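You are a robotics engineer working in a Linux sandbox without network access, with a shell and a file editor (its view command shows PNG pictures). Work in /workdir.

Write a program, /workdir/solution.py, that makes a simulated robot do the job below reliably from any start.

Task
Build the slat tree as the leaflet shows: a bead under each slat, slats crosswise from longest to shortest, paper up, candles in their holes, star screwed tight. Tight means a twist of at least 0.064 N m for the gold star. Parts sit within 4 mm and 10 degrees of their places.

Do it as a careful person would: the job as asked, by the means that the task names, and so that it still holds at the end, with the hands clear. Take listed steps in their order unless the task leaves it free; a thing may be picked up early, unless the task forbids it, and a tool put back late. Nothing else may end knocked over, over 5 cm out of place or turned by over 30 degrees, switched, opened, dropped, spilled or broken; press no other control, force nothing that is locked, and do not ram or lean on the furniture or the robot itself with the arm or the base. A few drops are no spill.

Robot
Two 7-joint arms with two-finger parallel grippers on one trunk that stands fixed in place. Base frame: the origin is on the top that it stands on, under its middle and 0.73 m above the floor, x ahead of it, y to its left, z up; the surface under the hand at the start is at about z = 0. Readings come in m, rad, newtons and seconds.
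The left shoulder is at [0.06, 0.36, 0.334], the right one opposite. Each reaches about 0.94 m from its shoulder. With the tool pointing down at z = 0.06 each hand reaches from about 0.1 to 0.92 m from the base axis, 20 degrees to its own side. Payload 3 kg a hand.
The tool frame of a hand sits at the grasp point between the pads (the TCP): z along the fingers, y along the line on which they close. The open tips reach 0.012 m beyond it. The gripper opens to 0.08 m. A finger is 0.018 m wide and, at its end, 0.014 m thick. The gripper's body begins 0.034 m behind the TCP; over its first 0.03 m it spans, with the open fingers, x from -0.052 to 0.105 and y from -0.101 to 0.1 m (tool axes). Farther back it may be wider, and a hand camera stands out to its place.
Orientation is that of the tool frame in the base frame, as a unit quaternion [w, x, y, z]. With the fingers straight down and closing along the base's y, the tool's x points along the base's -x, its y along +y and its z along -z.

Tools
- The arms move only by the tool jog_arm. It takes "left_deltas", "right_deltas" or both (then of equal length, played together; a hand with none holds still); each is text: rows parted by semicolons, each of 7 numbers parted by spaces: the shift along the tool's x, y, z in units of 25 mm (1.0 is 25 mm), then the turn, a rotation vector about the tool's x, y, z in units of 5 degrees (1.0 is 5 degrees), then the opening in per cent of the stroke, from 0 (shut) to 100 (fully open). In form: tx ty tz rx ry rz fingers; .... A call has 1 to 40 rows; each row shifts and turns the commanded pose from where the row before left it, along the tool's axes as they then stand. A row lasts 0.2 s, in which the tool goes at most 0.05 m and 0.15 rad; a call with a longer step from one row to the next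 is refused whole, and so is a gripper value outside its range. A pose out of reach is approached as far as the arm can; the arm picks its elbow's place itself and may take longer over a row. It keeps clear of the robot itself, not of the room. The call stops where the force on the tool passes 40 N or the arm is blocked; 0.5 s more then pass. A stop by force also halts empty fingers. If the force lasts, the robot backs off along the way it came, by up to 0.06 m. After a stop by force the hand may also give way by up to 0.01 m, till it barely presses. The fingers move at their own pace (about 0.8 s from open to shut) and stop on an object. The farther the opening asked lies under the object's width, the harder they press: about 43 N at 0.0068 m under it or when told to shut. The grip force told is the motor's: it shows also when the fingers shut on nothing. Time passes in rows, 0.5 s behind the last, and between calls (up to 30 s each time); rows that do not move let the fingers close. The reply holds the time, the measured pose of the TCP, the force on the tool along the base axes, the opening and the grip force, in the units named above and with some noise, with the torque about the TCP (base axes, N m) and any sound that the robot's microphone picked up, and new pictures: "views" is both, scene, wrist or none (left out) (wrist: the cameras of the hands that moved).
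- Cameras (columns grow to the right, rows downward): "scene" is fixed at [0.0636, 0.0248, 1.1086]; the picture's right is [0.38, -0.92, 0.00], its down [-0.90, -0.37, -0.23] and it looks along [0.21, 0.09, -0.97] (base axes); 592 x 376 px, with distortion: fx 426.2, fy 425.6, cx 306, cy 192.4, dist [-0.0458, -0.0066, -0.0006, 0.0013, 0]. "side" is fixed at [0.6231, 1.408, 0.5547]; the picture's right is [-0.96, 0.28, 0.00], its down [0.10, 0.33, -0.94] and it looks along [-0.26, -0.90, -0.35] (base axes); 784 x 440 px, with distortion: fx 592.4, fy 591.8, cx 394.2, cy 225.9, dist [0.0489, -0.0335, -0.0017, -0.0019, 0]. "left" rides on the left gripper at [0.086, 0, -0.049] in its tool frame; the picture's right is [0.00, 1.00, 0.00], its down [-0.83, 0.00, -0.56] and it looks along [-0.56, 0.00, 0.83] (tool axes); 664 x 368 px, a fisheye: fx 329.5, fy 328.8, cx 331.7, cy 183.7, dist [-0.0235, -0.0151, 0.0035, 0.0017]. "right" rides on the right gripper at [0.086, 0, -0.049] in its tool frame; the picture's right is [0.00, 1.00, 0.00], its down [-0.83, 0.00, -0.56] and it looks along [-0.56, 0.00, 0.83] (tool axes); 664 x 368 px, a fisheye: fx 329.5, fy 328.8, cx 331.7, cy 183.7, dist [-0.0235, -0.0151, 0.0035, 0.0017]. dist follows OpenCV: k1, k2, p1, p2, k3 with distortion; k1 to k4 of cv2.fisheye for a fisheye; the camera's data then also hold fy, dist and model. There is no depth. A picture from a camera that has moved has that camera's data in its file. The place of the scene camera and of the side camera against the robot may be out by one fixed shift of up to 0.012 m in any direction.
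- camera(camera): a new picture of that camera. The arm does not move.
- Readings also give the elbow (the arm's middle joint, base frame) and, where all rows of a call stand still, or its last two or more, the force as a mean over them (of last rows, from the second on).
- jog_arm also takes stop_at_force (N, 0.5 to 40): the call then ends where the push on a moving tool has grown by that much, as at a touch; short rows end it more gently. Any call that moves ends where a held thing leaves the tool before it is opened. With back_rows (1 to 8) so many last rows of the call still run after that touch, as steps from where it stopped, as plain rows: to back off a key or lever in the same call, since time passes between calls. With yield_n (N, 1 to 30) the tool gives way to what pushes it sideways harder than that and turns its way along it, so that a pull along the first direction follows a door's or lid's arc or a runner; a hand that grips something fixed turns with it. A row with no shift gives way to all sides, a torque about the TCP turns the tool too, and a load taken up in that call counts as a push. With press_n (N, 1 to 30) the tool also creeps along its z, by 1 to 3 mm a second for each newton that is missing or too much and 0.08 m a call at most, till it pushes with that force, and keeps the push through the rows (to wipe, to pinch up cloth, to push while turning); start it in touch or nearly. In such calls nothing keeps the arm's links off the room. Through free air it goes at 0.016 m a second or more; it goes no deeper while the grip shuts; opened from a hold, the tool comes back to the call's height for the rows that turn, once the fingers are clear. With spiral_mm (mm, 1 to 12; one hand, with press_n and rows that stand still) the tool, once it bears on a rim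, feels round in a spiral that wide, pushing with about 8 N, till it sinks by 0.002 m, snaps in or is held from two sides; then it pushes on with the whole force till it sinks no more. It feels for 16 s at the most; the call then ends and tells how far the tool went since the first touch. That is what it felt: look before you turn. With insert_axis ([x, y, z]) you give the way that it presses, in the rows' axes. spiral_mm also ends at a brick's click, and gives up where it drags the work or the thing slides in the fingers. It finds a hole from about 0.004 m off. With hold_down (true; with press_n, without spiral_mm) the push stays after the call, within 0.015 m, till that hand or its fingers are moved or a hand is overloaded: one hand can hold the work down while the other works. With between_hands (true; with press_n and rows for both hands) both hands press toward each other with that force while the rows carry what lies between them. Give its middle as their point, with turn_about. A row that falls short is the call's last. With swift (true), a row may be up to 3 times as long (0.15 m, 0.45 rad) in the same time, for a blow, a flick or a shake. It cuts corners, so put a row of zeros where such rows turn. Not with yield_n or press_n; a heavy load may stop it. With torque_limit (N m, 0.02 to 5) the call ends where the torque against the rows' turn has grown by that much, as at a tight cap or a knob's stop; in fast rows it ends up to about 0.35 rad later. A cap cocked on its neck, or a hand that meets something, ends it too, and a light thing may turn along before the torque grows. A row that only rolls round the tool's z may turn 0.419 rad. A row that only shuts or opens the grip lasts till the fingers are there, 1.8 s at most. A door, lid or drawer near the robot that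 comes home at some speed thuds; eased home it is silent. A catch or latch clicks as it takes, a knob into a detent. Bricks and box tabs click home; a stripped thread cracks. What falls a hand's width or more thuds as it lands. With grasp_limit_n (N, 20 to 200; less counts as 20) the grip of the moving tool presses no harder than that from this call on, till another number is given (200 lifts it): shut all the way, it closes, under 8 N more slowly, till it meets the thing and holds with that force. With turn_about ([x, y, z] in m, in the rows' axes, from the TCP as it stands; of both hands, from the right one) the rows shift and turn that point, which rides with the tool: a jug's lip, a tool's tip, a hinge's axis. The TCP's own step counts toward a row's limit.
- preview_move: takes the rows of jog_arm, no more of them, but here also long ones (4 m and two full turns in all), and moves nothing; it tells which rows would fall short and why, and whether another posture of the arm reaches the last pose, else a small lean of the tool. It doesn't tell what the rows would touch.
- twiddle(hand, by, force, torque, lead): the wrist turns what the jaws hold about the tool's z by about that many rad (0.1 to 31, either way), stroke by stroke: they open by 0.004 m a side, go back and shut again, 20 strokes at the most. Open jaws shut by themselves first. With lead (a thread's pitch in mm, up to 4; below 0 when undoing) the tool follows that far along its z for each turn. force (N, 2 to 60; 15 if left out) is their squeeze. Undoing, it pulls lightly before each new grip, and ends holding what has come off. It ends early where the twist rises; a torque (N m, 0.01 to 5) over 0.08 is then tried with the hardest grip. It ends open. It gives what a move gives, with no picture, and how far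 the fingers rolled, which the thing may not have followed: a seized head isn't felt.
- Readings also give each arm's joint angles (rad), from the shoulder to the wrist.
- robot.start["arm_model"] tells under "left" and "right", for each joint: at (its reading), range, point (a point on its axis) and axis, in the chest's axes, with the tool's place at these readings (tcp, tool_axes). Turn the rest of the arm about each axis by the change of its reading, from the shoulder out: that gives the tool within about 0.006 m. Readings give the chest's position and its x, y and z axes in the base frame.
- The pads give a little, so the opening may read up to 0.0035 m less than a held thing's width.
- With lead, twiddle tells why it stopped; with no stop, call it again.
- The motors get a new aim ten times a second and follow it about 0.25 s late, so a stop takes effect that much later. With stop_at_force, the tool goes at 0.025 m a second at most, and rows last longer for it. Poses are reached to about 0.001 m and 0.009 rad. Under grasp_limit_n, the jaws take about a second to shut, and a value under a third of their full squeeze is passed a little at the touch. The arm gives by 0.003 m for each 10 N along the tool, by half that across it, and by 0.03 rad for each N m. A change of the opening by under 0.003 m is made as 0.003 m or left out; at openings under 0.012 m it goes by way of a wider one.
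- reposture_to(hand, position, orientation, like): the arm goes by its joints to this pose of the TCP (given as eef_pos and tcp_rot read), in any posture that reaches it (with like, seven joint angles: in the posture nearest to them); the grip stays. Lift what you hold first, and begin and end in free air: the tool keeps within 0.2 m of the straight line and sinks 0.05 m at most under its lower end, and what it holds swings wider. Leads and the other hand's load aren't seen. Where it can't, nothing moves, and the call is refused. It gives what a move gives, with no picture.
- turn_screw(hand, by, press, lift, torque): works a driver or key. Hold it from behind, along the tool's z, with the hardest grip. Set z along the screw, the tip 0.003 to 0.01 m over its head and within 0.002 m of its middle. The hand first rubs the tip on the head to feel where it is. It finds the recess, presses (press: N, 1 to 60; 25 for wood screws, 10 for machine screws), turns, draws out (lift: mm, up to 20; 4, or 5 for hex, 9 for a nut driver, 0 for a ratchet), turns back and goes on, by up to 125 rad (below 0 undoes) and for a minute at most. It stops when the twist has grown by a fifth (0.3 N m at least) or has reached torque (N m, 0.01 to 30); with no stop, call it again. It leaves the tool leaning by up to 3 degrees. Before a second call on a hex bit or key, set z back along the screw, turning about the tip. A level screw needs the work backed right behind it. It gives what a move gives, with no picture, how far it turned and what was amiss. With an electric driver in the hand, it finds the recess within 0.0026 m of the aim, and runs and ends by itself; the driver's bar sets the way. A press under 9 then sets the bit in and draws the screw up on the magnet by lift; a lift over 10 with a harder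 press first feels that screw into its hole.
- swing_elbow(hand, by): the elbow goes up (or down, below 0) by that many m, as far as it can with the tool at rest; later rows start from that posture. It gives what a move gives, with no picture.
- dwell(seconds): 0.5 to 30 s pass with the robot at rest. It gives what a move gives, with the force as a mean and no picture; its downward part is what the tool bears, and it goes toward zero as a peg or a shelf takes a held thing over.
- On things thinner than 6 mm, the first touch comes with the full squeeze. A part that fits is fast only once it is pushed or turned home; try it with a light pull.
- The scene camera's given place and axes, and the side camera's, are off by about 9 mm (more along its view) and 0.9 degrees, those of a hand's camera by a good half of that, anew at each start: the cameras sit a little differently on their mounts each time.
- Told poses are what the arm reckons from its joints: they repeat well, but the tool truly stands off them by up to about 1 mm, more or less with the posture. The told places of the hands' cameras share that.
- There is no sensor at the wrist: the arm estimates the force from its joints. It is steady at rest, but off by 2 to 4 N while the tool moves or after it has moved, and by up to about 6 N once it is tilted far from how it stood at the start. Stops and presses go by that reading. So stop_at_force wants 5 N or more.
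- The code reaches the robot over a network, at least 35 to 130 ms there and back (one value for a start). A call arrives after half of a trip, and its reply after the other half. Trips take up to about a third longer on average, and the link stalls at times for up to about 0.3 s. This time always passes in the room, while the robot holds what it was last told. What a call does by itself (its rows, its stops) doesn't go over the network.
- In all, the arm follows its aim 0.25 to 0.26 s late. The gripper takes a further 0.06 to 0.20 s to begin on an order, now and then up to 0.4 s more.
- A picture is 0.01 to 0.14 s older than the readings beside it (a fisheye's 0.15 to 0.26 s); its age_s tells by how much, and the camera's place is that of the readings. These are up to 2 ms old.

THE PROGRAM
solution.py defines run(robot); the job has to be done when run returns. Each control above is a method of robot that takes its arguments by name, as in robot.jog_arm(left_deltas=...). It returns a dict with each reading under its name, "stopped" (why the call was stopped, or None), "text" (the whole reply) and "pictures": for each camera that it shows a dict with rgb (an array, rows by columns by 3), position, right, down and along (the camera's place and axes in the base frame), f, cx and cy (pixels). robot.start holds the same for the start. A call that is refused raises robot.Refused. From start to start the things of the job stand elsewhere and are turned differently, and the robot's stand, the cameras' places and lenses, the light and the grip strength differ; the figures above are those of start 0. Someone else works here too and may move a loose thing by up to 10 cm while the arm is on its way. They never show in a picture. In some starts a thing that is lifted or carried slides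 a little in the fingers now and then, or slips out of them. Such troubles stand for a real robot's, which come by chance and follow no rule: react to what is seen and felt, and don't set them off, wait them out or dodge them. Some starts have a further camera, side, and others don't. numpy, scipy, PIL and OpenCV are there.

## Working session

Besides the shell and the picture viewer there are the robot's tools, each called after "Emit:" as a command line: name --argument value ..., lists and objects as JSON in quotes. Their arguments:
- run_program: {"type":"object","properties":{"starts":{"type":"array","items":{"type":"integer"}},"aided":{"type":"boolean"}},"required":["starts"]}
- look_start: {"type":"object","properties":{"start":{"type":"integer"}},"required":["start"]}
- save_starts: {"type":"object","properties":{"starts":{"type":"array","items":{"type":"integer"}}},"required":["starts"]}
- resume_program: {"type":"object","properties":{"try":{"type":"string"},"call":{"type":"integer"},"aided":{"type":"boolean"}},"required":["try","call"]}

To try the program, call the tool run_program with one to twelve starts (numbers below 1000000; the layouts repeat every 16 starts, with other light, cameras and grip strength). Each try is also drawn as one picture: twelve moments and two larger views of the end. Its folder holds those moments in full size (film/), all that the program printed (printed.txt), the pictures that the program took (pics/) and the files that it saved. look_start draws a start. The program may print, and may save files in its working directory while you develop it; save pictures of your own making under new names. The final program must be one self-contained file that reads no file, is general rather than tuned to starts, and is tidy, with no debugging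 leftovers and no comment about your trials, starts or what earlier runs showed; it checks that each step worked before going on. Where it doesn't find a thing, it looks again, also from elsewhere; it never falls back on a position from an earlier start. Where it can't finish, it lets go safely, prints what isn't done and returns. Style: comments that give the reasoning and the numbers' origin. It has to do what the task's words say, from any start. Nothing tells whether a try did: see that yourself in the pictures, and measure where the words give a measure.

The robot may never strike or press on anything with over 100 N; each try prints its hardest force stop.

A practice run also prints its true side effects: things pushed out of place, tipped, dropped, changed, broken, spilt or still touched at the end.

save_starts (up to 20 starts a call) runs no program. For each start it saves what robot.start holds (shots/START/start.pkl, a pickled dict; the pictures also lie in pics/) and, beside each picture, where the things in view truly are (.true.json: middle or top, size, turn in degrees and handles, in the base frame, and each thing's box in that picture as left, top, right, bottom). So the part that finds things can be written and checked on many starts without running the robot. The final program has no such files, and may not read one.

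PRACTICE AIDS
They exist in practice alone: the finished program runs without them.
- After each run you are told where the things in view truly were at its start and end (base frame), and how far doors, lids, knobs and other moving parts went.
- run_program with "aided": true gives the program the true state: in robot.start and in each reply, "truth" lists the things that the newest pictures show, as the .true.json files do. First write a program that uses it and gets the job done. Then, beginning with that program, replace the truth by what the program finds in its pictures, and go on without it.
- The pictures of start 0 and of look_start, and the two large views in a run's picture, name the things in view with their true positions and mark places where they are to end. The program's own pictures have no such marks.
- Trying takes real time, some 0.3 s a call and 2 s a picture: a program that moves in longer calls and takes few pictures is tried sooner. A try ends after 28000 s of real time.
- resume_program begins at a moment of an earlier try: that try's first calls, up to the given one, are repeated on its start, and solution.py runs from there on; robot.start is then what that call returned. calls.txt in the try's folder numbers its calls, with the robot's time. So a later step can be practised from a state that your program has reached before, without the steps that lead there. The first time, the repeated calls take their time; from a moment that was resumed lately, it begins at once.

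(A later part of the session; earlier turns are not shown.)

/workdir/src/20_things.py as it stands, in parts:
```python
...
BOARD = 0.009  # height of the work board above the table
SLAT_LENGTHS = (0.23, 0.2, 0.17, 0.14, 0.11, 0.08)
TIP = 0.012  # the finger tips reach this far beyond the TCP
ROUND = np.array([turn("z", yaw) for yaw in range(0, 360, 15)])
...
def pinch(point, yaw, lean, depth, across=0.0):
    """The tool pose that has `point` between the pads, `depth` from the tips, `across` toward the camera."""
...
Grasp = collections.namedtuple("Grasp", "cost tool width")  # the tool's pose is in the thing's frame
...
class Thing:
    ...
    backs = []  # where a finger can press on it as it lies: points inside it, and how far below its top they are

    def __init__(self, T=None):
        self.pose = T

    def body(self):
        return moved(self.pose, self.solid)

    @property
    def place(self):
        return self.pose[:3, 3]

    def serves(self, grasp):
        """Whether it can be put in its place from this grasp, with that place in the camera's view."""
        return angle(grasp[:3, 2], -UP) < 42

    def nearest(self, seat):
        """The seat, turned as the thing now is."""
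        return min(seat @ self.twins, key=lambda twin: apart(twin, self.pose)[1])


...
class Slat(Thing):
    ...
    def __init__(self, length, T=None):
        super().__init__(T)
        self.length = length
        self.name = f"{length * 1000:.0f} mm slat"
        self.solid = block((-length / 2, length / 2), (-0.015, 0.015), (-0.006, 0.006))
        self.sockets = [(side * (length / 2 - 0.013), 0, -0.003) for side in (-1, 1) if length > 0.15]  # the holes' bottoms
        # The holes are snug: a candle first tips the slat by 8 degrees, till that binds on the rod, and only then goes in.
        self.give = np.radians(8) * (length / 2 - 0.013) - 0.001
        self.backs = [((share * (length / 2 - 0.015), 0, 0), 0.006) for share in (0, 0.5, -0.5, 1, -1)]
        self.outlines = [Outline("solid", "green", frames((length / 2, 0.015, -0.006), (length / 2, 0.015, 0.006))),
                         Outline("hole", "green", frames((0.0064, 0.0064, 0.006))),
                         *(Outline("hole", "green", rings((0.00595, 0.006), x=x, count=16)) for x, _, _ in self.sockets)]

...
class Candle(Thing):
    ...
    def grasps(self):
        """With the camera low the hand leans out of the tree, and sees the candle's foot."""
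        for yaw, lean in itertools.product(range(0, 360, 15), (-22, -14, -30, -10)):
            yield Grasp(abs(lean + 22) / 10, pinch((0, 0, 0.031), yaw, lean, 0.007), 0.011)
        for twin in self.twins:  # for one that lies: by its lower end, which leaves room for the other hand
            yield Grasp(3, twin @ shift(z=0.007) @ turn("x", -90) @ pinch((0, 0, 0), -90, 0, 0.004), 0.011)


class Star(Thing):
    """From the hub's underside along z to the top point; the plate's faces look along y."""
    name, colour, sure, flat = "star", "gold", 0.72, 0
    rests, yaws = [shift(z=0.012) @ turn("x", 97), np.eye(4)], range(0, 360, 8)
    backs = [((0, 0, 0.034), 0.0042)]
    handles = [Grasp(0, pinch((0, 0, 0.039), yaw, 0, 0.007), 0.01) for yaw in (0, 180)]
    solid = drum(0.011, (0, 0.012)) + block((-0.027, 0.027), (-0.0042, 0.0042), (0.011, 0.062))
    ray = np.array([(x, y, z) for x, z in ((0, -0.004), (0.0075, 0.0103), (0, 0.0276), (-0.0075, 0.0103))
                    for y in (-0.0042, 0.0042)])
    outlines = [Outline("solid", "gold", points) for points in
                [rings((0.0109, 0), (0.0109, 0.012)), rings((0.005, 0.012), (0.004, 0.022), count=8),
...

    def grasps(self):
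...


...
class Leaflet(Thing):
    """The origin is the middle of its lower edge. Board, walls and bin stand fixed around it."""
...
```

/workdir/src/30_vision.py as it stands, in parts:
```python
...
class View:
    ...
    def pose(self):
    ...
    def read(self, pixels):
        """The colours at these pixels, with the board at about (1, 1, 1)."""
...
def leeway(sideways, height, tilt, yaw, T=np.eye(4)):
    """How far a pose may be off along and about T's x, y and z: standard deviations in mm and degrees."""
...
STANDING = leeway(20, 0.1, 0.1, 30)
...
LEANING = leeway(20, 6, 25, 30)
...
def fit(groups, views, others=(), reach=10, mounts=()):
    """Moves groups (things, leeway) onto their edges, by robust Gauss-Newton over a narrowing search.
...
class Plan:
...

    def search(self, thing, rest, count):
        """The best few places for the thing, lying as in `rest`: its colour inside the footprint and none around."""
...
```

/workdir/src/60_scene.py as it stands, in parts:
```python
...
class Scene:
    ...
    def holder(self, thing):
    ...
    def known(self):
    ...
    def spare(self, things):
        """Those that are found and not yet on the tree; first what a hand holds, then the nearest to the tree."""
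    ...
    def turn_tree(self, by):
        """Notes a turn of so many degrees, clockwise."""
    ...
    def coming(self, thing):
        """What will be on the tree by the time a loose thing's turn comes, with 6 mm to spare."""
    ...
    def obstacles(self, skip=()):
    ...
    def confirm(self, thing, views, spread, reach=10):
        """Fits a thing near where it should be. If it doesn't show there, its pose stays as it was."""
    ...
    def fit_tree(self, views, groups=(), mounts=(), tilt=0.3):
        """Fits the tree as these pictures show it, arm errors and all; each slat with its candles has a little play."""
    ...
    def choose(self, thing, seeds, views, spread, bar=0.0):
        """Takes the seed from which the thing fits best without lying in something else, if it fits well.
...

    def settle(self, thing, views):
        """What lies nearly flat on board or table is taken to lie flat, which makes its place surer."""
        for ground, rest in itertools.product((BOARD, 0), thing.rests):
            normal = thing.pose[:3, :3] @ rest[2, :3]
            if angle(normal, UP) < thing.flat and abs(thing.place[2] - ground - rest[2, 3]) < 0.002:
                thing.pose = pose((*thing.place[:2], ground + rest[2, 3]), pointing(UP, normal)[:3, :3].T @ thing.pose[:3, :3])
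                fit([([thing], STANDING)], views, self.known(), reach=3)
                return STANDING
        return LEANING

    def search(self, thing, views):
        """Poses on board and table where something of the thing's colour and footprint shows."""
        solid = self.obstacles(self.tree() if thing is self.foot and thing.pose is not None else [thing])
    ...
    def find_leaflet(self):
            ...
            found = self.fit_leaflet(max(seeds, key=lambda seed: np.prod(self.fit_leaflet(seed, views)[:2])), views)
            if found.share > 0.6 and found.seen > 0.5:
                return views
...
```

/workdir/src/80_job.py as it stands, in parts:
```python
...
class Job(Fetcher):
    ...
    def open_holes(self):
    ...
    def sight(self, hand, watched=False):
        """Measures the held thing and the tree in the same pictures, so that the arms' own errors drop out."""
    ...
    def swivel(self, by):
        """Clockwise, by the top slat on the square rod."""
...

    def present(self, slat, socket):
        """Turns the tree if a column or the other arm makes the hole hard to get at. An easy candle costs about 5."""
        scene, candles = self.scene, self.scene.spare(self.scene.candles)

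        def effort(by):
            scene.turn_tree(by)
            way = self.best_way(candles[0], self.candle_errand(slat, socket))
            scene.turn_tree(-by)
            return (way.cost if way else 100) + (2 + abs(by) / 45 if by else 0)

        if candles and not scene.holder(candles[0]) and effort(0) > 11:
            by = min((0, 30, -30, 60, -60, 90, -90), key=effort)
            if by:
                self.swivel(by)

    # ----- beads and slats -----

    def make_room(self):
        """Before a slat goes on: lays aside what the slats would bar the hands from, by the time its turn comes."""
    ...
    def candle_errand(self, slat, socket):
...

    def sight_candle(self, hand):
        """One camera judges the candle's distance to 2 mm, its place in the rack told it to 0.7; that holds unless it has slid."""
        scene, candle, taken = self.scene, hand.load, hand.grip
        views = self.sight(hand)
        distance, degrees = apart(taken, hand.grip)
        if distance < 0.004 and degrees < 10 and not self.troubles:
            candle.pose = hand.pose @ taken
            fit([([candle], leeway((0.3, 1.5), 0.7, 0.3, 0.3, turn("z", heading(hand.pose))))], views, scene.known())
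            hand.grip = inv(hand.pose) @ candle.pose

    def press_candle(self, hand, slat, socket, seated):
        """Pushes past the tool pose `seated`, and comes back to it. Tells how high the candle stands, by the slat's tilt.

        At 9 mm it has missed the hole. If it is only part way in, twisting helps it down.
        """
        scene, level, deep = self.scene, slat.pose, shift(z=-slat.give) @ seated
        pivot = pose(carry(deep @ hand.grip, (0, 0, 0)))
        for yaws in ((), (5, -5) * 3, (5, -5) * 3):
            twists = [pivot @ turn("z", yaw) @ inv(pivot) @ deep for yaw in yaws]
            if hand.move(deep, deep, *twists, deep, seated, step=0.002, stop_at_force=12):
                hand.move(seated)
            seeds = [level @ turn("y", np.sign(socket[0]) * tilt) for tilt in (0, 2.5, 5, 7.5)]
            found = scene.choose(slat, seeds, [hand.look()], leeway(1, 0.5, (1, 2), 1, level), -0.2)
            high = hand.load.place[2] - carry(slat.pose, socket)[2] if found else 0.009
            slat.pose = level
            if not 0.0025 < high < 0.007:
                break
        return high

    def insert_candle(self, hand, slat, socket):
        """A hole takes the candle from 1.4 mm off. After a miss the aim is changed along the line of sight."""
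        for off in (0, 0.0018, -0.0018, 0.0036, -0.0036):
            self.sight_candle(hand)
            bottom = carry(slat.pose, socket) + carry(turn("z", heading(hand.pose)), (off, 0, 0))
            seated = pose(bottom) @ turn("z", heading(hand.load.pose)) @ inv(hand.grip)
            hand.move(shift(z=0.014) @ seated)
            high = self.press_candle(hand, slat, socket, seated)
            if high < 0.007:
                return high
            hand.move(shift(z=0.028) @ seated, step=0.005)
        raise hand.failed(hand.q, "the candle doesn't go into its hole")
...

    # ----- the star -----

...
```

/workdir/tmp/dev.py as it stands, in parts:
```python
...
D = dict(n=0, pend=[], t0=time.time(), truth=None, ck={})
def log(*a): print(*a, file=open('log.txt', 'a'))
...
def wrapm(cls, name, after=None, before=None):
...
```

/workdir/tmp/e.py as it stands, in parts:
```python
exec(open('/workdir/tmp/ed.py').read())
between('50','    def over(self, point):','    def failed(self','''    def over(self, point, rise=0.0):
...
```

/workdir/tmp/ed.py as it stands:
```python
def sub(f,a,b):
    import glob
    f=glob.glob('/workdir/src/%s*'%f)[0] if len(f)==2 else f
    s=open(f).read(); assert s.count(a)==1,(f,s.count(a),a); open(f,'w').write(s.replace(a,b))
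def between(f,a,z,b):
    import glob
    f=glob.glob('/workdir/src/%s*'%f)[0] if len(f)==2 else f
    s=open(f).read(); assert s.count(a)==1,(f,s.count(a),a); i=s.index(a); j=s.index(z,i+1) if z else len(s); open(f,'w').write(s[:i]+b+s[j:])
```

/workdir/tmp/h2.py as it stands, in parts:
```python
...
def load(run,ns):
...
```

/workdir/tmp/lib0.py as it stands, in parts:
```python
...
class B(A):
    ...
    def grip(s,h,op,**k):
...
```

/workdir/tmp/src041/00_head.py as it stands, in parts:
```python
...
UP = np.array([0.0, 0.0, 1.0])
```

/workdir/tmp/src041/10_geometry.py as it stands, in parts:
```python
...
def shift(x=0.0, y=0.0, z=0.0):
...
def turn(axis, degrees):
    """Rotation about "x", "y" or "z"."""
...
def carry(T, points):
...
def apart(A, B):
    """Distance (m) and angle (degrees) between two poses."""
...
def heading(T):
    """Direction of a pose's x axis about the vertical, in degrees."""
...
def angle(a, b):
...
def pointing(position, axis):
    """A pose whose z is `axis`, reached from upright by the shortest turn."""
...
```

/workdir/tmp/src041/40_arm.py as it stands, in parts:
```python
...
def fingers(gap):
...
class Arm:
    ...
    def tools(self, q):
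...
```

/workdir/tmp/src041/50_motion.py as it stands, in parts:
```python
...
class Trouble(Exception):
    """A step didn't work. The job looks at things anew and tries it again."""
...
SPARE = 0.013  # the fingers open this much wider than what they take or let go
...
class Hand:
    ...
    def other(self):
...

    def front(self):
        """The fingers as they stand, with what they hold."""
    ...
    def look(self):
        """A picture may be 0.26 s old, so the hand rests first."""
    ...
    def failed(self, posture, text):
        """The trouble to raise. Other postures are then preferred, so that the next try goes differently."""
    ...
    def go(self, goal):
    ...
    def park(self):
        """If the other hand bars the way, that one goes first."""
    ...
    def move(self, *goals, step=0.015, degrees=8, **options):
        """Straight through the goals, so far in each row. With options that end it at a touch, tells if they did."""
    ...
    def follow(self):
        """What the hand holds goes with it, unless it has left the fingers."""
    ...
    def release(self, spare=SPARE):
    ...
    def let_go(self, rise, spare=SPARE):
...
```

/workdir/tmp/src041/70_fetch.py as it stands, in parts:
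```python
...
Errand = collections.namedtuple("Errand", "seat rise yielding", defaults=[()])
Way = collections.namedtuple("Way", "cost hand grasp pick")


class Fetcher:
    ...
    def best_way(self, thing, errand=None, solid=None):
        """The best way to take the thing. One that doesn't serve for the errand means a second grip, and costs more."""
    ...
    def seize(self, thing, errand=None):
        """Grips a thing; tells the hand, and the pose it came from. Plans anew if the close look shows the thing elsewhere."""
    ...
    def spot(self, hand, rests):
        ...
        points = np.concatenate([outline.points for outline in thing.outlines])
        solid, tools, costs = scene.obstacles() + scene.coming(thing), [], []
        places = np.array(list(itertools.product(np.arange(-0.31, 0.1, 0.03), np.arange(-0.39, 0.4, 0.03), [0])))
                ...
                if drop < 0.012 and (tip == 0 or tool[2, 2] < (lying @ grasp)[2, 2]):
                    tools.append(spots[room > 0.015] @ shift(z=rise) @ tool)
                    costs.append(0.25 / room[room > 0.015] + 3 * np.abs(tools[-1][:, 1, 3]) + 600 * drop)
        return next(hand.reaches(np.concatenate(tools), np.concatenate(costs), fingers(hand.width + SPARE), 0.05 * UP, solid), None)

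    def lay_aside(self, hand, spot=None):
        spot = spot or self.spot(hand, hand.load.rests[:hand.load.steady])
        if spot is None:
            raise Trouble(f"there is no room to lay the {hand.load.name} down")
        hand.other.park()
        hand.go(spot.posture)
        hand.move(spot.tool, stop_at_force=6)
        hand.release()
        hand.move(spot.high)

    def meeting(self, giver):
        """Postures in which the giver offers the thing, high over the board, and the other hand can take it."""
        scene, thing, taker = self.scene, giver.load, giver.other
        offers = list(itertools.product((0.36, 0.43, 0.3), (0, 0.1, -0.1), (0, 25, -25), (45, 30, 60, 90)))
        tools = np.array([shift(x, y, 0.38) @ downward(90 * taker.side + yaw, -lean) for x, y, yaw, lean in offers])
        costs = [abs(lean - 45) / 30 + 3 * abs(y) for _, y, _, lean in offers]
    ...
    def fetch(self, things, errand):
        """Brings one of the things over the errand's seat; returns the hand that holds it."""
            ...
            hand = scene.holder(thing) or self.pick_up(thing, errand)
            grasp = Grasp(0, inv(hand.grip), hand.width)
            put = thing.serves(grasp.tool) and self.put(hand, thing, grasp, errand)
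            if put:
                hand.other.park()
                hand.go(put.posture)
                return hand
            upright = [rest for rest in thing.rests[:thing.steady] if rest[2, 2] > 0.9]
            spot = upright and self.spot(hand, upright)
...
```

```bash
cd /workdir && cat > tmp/e1.py <<'E'
exec(open('/workdir/tmp/ed.py').read())
sub('60','if found.share > 0.6 and found.seen > 0.5:','if found.share > Leaflet.sure and found.seen > 0.5:')
sub('20','''(side * (length / 2 - 0.013), 0, -0.003) for side''','''(side * (length / 2 - 0.013), 0, 0.006 - HOLE) for side''')
sub('20','''TIP = 0.012''','''HOLE = 0.01  # depth of a candle's hole
TIP = 0.012''')
between('20','''        for twin in self.twins:  # for one that lies''','class Star','''        # One that lies is taken by its lower end, which leaves room for the other hand.
        for twin, yaw, lean in itertools.product(self.twins, (-90, 90), (0, 15, -15, 30, -30, 45)):
            tool = pinch((0, 0, 0), yaw, lean, 0.004 - abs(lean) * 0.00006, -np.clip(lean / 6000, -0.005, 0.005))
            yield Grasp(3 + 2 * (yaw > 0) + abs(lean) / 8, twin @ shift(z=0.007) @ turn("x", -90) @ tool, 0.011)


''')
between('60','    def settle(','    def search(','''    def settle(self, thing, views):
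        """What lies nearly flat on board or table is taken to lie flat, which makes its place surer."""
        for ground, rest in itertools.product((BOARD, 0), thing.rests):
            normal = max(thing.pose[:3, :3] @ twin[:3, :3] @ rest[2, :3] for twin in thing.twins) if False else None
        return LEANING

''')
between('60','    def settle(','    def search(','''    def settle(self, thing, views):
        """What lies nearly flat on board or table is taken to lie flat, which makes its place surer."""
        for ground, rest in itertools.product((BOARD, 0), thing.rests):
            normals = (thing.pose @ thing.twins)[:, :3, :3] @ rest[2, :3]
            normal = normals[normals[:, 2].argmax()]
            if angle(normal, UP) < thing.flat and abs(thing.place[2] - ground - rest[2, 3]) < 0.002:
                thing.pose = pose((*thing.place[:2], ground + rest[2, 3]), pointing(UP, normal)[:3, :3].T @ thing.pose[:3, :3])
                fit([([thing], STANDING)], views, self.known(), reach=3)
                return STANDING
        return LEANING

''')
sub('50','''    def front(self):''','''    @property
    def grasp(self):
        return Grasp(0, inv(self.grip), self.width)

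    def front(self):''')
# spots
sub('70','''Way = collections.namedtuple("Way", "cost hand grasp pick")''','''Way = collections.namedtuple("Way", "cost hand grasp pick")
Spot = collections.namedtuple("Spot", "reach lying")''')
sub('70','''solid, tools, costs = scene.obstacles() + scene.coming(thing), [], []''','''solid, tools, costs, poses = scene.obstacles() + scene.coming(thing), [], [], []''')
between('70','''                    tools.append(spots[room > 0.015]''','    def meeting','''                    tools.append(spots[room > 0.015] @ shift(z=rise) @ tool)
                    costs.append(0.25 / room[room > 0.015] + 3 * np.abs(tools[-1][:, 1, 3]) + 600 * drop)
                    poses += list(spots[room > 0.015] @ lying)
        reaches = hand.reaches(np.concatenate(tools), np.concatenate(costs), fingers(hand.width + SPARE), 0.05 * UP, solid)
        return next((Spot(reach, poses[reach.index]) for reach in reaches), None)

    def lay_aside(self, hand, spot=None):
        thing = hand.load
        spot = spot or self.spot(hand, thing.rests[:thing.steady])
        if spot is None:
            raise Trouble(f"there is no room to lay the {thing.name} down")
        hand.other.park()
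        hand.go(spot.reach.posture)
        hand.move(spot.reach.tool, stop_at_force=6)
        hand.release()
        thing.pose = spot.lying
        hand.move(spot.reach.high)

''')
sub('70','''            grasp = Grasp(0, inv(hand.grip), hand.width)
            put = thing.serves(grasp.tool) and self.put(hand, thing, grasp, errand)
            if put:
                hand.other.park()
                hand.go(put.posture)
                return hand
''','''            put = thing.serves(hand.grasp.tool) and self.put(hand, thing, hand.grasp, errand)
            if put:
                hand.other.park()
                hand.go(put.posture)
                return hand
            if thing in scene.candles and thing.serves(hand.grasp.tool):  # laid down it would roll; the tree can be turned
                raise Trouble(f"the candle's hole is out of the {hand.name} hand's reach")
''')
between('80','    def present(','    # ----- beads and slats','''    def present(self, slat, socket):
        """Turns the tree if a column or the other arm makes the hole hard to get at. An easy candle costs about 5."""
        scene, candles = self.scene, self.scene.spare(self.scene.candles)
        hand = candles and scene.holder(candles[0])

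        def effort(by):
            scene.turn_tree(by)
            errand = self.candle_errand(slat, socket)
            way = self.put(hand, hand.load, hand.grasp, errand) if hand else self.best_way(candles[0], errand)
            scene.turn_tree(-by)
            return (way.cost if way else 100) + (2 + abs(by) / 45 if by else 0)

        if candles and (not hand or hand.load.serves(hand.grasp.tool)) and effort(0) > 11:
            by = min((0, 30, -30, 60, -60, 90, -90), key=effort)
            if by:
                self.swivel(by)

''')
between('80','    def sight_candle(','    # ----- the star','''    def sight_candle(self, hand):
        """One camera judges the candle's distance and slant to 3 mm and 4 degrees. The rack told them better, unless it has slid."""
        taken = hand.grip
        self.sight(hand)
        distance, degrees = apart(taken, hand.grip)
        if distance < 0.007 and degrees < 12:
            hand.grip = taken
            hand.follow()

    def upright(self, hand, foot):
        """The tool pose that stands the held candle on this point."""
        return pose(foot) @ turn("z", heading(hand.load.pose)) @ inv(hand.grip)

    def tipped(self, slat, socket, view):
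        """The pose of the slat while a candle presses on its end."""
        level = slat.pose
        seeds = [level @ turn("y", np.sign(socket[0]) * tilt) for tilt in (2.5, 0, 5, 7.5)]
        seen = self.scene.choose(slat, seeds, [view], leeway(1, 0.5, (1, 2), 1, level), bar=-0.2)
        found, slat.pose = slat.pose, level
        if not seen:
            raise Trouble(f"the {slat.name} isn't to be seen under the candle")
        return found

    def feel_candle(self, hand, slat, socket):
        """Stands the candle beside its hole. Its foot is then where the line of sight meets the paper, to about 0.4 mm."""
        scene, candle = self.scene, hand.load
        mouth, across = carry(slat.pose, socket) + HOLE * UP, hand.pose[:3, 1]
        beside = self.upright(hand, mouth + 0.007 * across * np.sign(across @ (mouth - slat.place)))
        hand.move(shift(z=0.006) @ beside)
        for depth in (0.004, 0.008):
            hand.move(shift(z=-depth) @ beside, step=0.004)
            view = hand.look()
            top = self.tipped(slat, socket, view) @ shift(z=0.006)
            if angle(top[:3, 2], UP) > 1:
                eye, foot = carry(inv(top), [view.pose[:3, 3], candle.place])
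                candle.pose = pose(carry(top, foot + (eye - foot) * foot[2] / (foot[2] - eye[2])), candle.pose[:3, :3])
                fit([([candle], leeway(2, 0.05, 3, 0.1, top))], [view], [part for part in scene.known() if part is not slat], reach=8)
                hand.grip = pose(carry(inv(hand.pose), candle.place), hand.grip[:3, :3])
                slat.pose = shift(*top[:2, 3], slat.place[2]) @ turn("z", heading(top))
                break
        hand.move(shift(z=0.006) @ beside, step=0.006)

    def press_candle(self, hand, slat, socket, seated):
        """Pushes past the tool pose `seated`, and comes back to it. Tells how high the candle stands, by the slat's tilt.

        At 7 mm or more it has missed the hole. If it is only part way in, twisting helps it down.
        """
        for more, yaws in ((0, ()), (0.002, (5, -5) * 3), (0.003, (5, -5) * 3)):
            deep = shift(z=-slat.give - more) @ seated
            pivot = pose(carry(deep @ hand.grip, (0, 0, 0)))
            twists = [pivot @ turn("z", yaw) @ inv(pivot) @ deep for yaw in yaws]
            if hand.move(deep, deep, *twists, deep, seated, step=0.002, stop_at_force=12):
                hand.move(seated)
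            high = hand.load.place[2] - carry(self.tipped(slat, socket, hand.look()), socket)[2]
            if not 0.002 < high < 0.007:
                break
        return high

    def insert_candle(self, hand, slat, socket):
        """A hole takes the candle from 1.4 mm off."""
        for _ in range(4):
            self.sight_candle(hand)
            self.feel_candle(hand, slat, socket)
            seated = self.upright(hand, carry(slat.pose, socket))
            hand.move(shift(z=HOLE + 0.005) @ seated)
            high = self.press_candle(hand, slat, socket, seated)
            if high < 0.004:
                return high
            hand.move(shift(z=0.028) @ seated, step=0.005)
        raise hand.failed(hand.q, "the candle doesn't go into its hole")

    def add_candle(self):
        scene = self.scene
        slat, socket = hole = self.open_holes()[0]
        self.pressed.discard(hole)
        if hole in scene.lit:
            hand, _ = self.seize(scene.lit[hole], self.candle_errand(slat, socket))
            high = self.press_candle(hand, slat, socket, shift(z=carry(slat.pose, socket)[2] - hand.load.place[2]) @ hand.pose)
        else:
            self.present(slat, socket)
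            hand = self.fetch(scene.candles, self.candle_errand(slat, socket))
            high = self.insert_candle(hand, slat, socket)
        candle = scene.lit[hole] = hand.load
        hand.let_go(0.03)
        views = [hand.look()]
        scene.fit_tree(views)
        candle.pose = shift(z=high) @ candle.pose
        seen = scene.confirm(candle, views, leeway(0.3, 3, 1, 1))
        if candle.place[2] < carry(slat.pose, socket)[2] + 0.0028:
            self.pressed.add(hole)
        if not seen or hole not in self.pressed:
            raise Trouble("the candle doesn't sit in its hole")

''')
E
python tmp/e1.py; cat >> tmp/dev.py <<'E'
def felt0(s, hand, slat, socket): D['g'] = hand.grip; D['sl'] = carry(slat.pose, socket)
def felt(s, r, dt, hand, slat, socket):
    R = turn('z', heading(hand.pose))[:3, :3]
    log('     felt foot', (hand.pose[:3, :3] @ (hand.grip - D['g'])[:3, 3]) @ R * 1000, 'hole', (carry(slat.pose, socket) - D['sl']) @ R * 1000)
wrapm(Job, 'feel_candle', felt, felt0)
E
grep -h "^STEP 12 0" runs/041_start{48,49,52,53,54,55,56,58}/log.txt | awk '{print $5}' | tr '\n' ' '; grep -c "^STEP 12 0" runs/041_start{48,49,52,53,54,55,56,58}/log.txt
```

```text
366 405 315 368 389 377 451 502 331 runs/041_start48/log.txt:1
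runs/041_start49/log.txt:1
runs/041_start52/log.txt:1
runs/041_start53/log.txt:1
runs/041_start54/log.txt:1
runs/041_start55/log.txt:1
runs/041_start56/log.txt:2
runs/041_start58/log.txt:1
```

```bash
cd /workdir && wc -l src/*.py && cat build.sh
```

```text
    13 src/00_head.py
   132 src/10_geometry.py
   191 src/20_things.py
   262 src/30_vision.py
   114 src/40_arm.py
   335 src/50_motion.py
   354 src/60_scene.py
   253 src/70_fetch.py
   389 src/80_job.py
  2043 total
#!/bin/bash
# build.sh            -> final ; build.sh dev [STOP] [run call]...   (several run/call pairs: picked by robot.start)
cd /workdir; cat src/*.py > solution.py
if [ "$1" = dev ]; then cat tmp/dev.py >> solution.py; echo "STOP = ${2:-99}" >> solution.py; shift; shift; R=""
 while [ -n "$1" ]; do R="$R('$(basename runs/$1*)', $2),"; shift; shift; done; echo "RESUME = [$R]" >> solution.py; fi
python -c "import ast;ast.parse(open('solution.py').read())"
```

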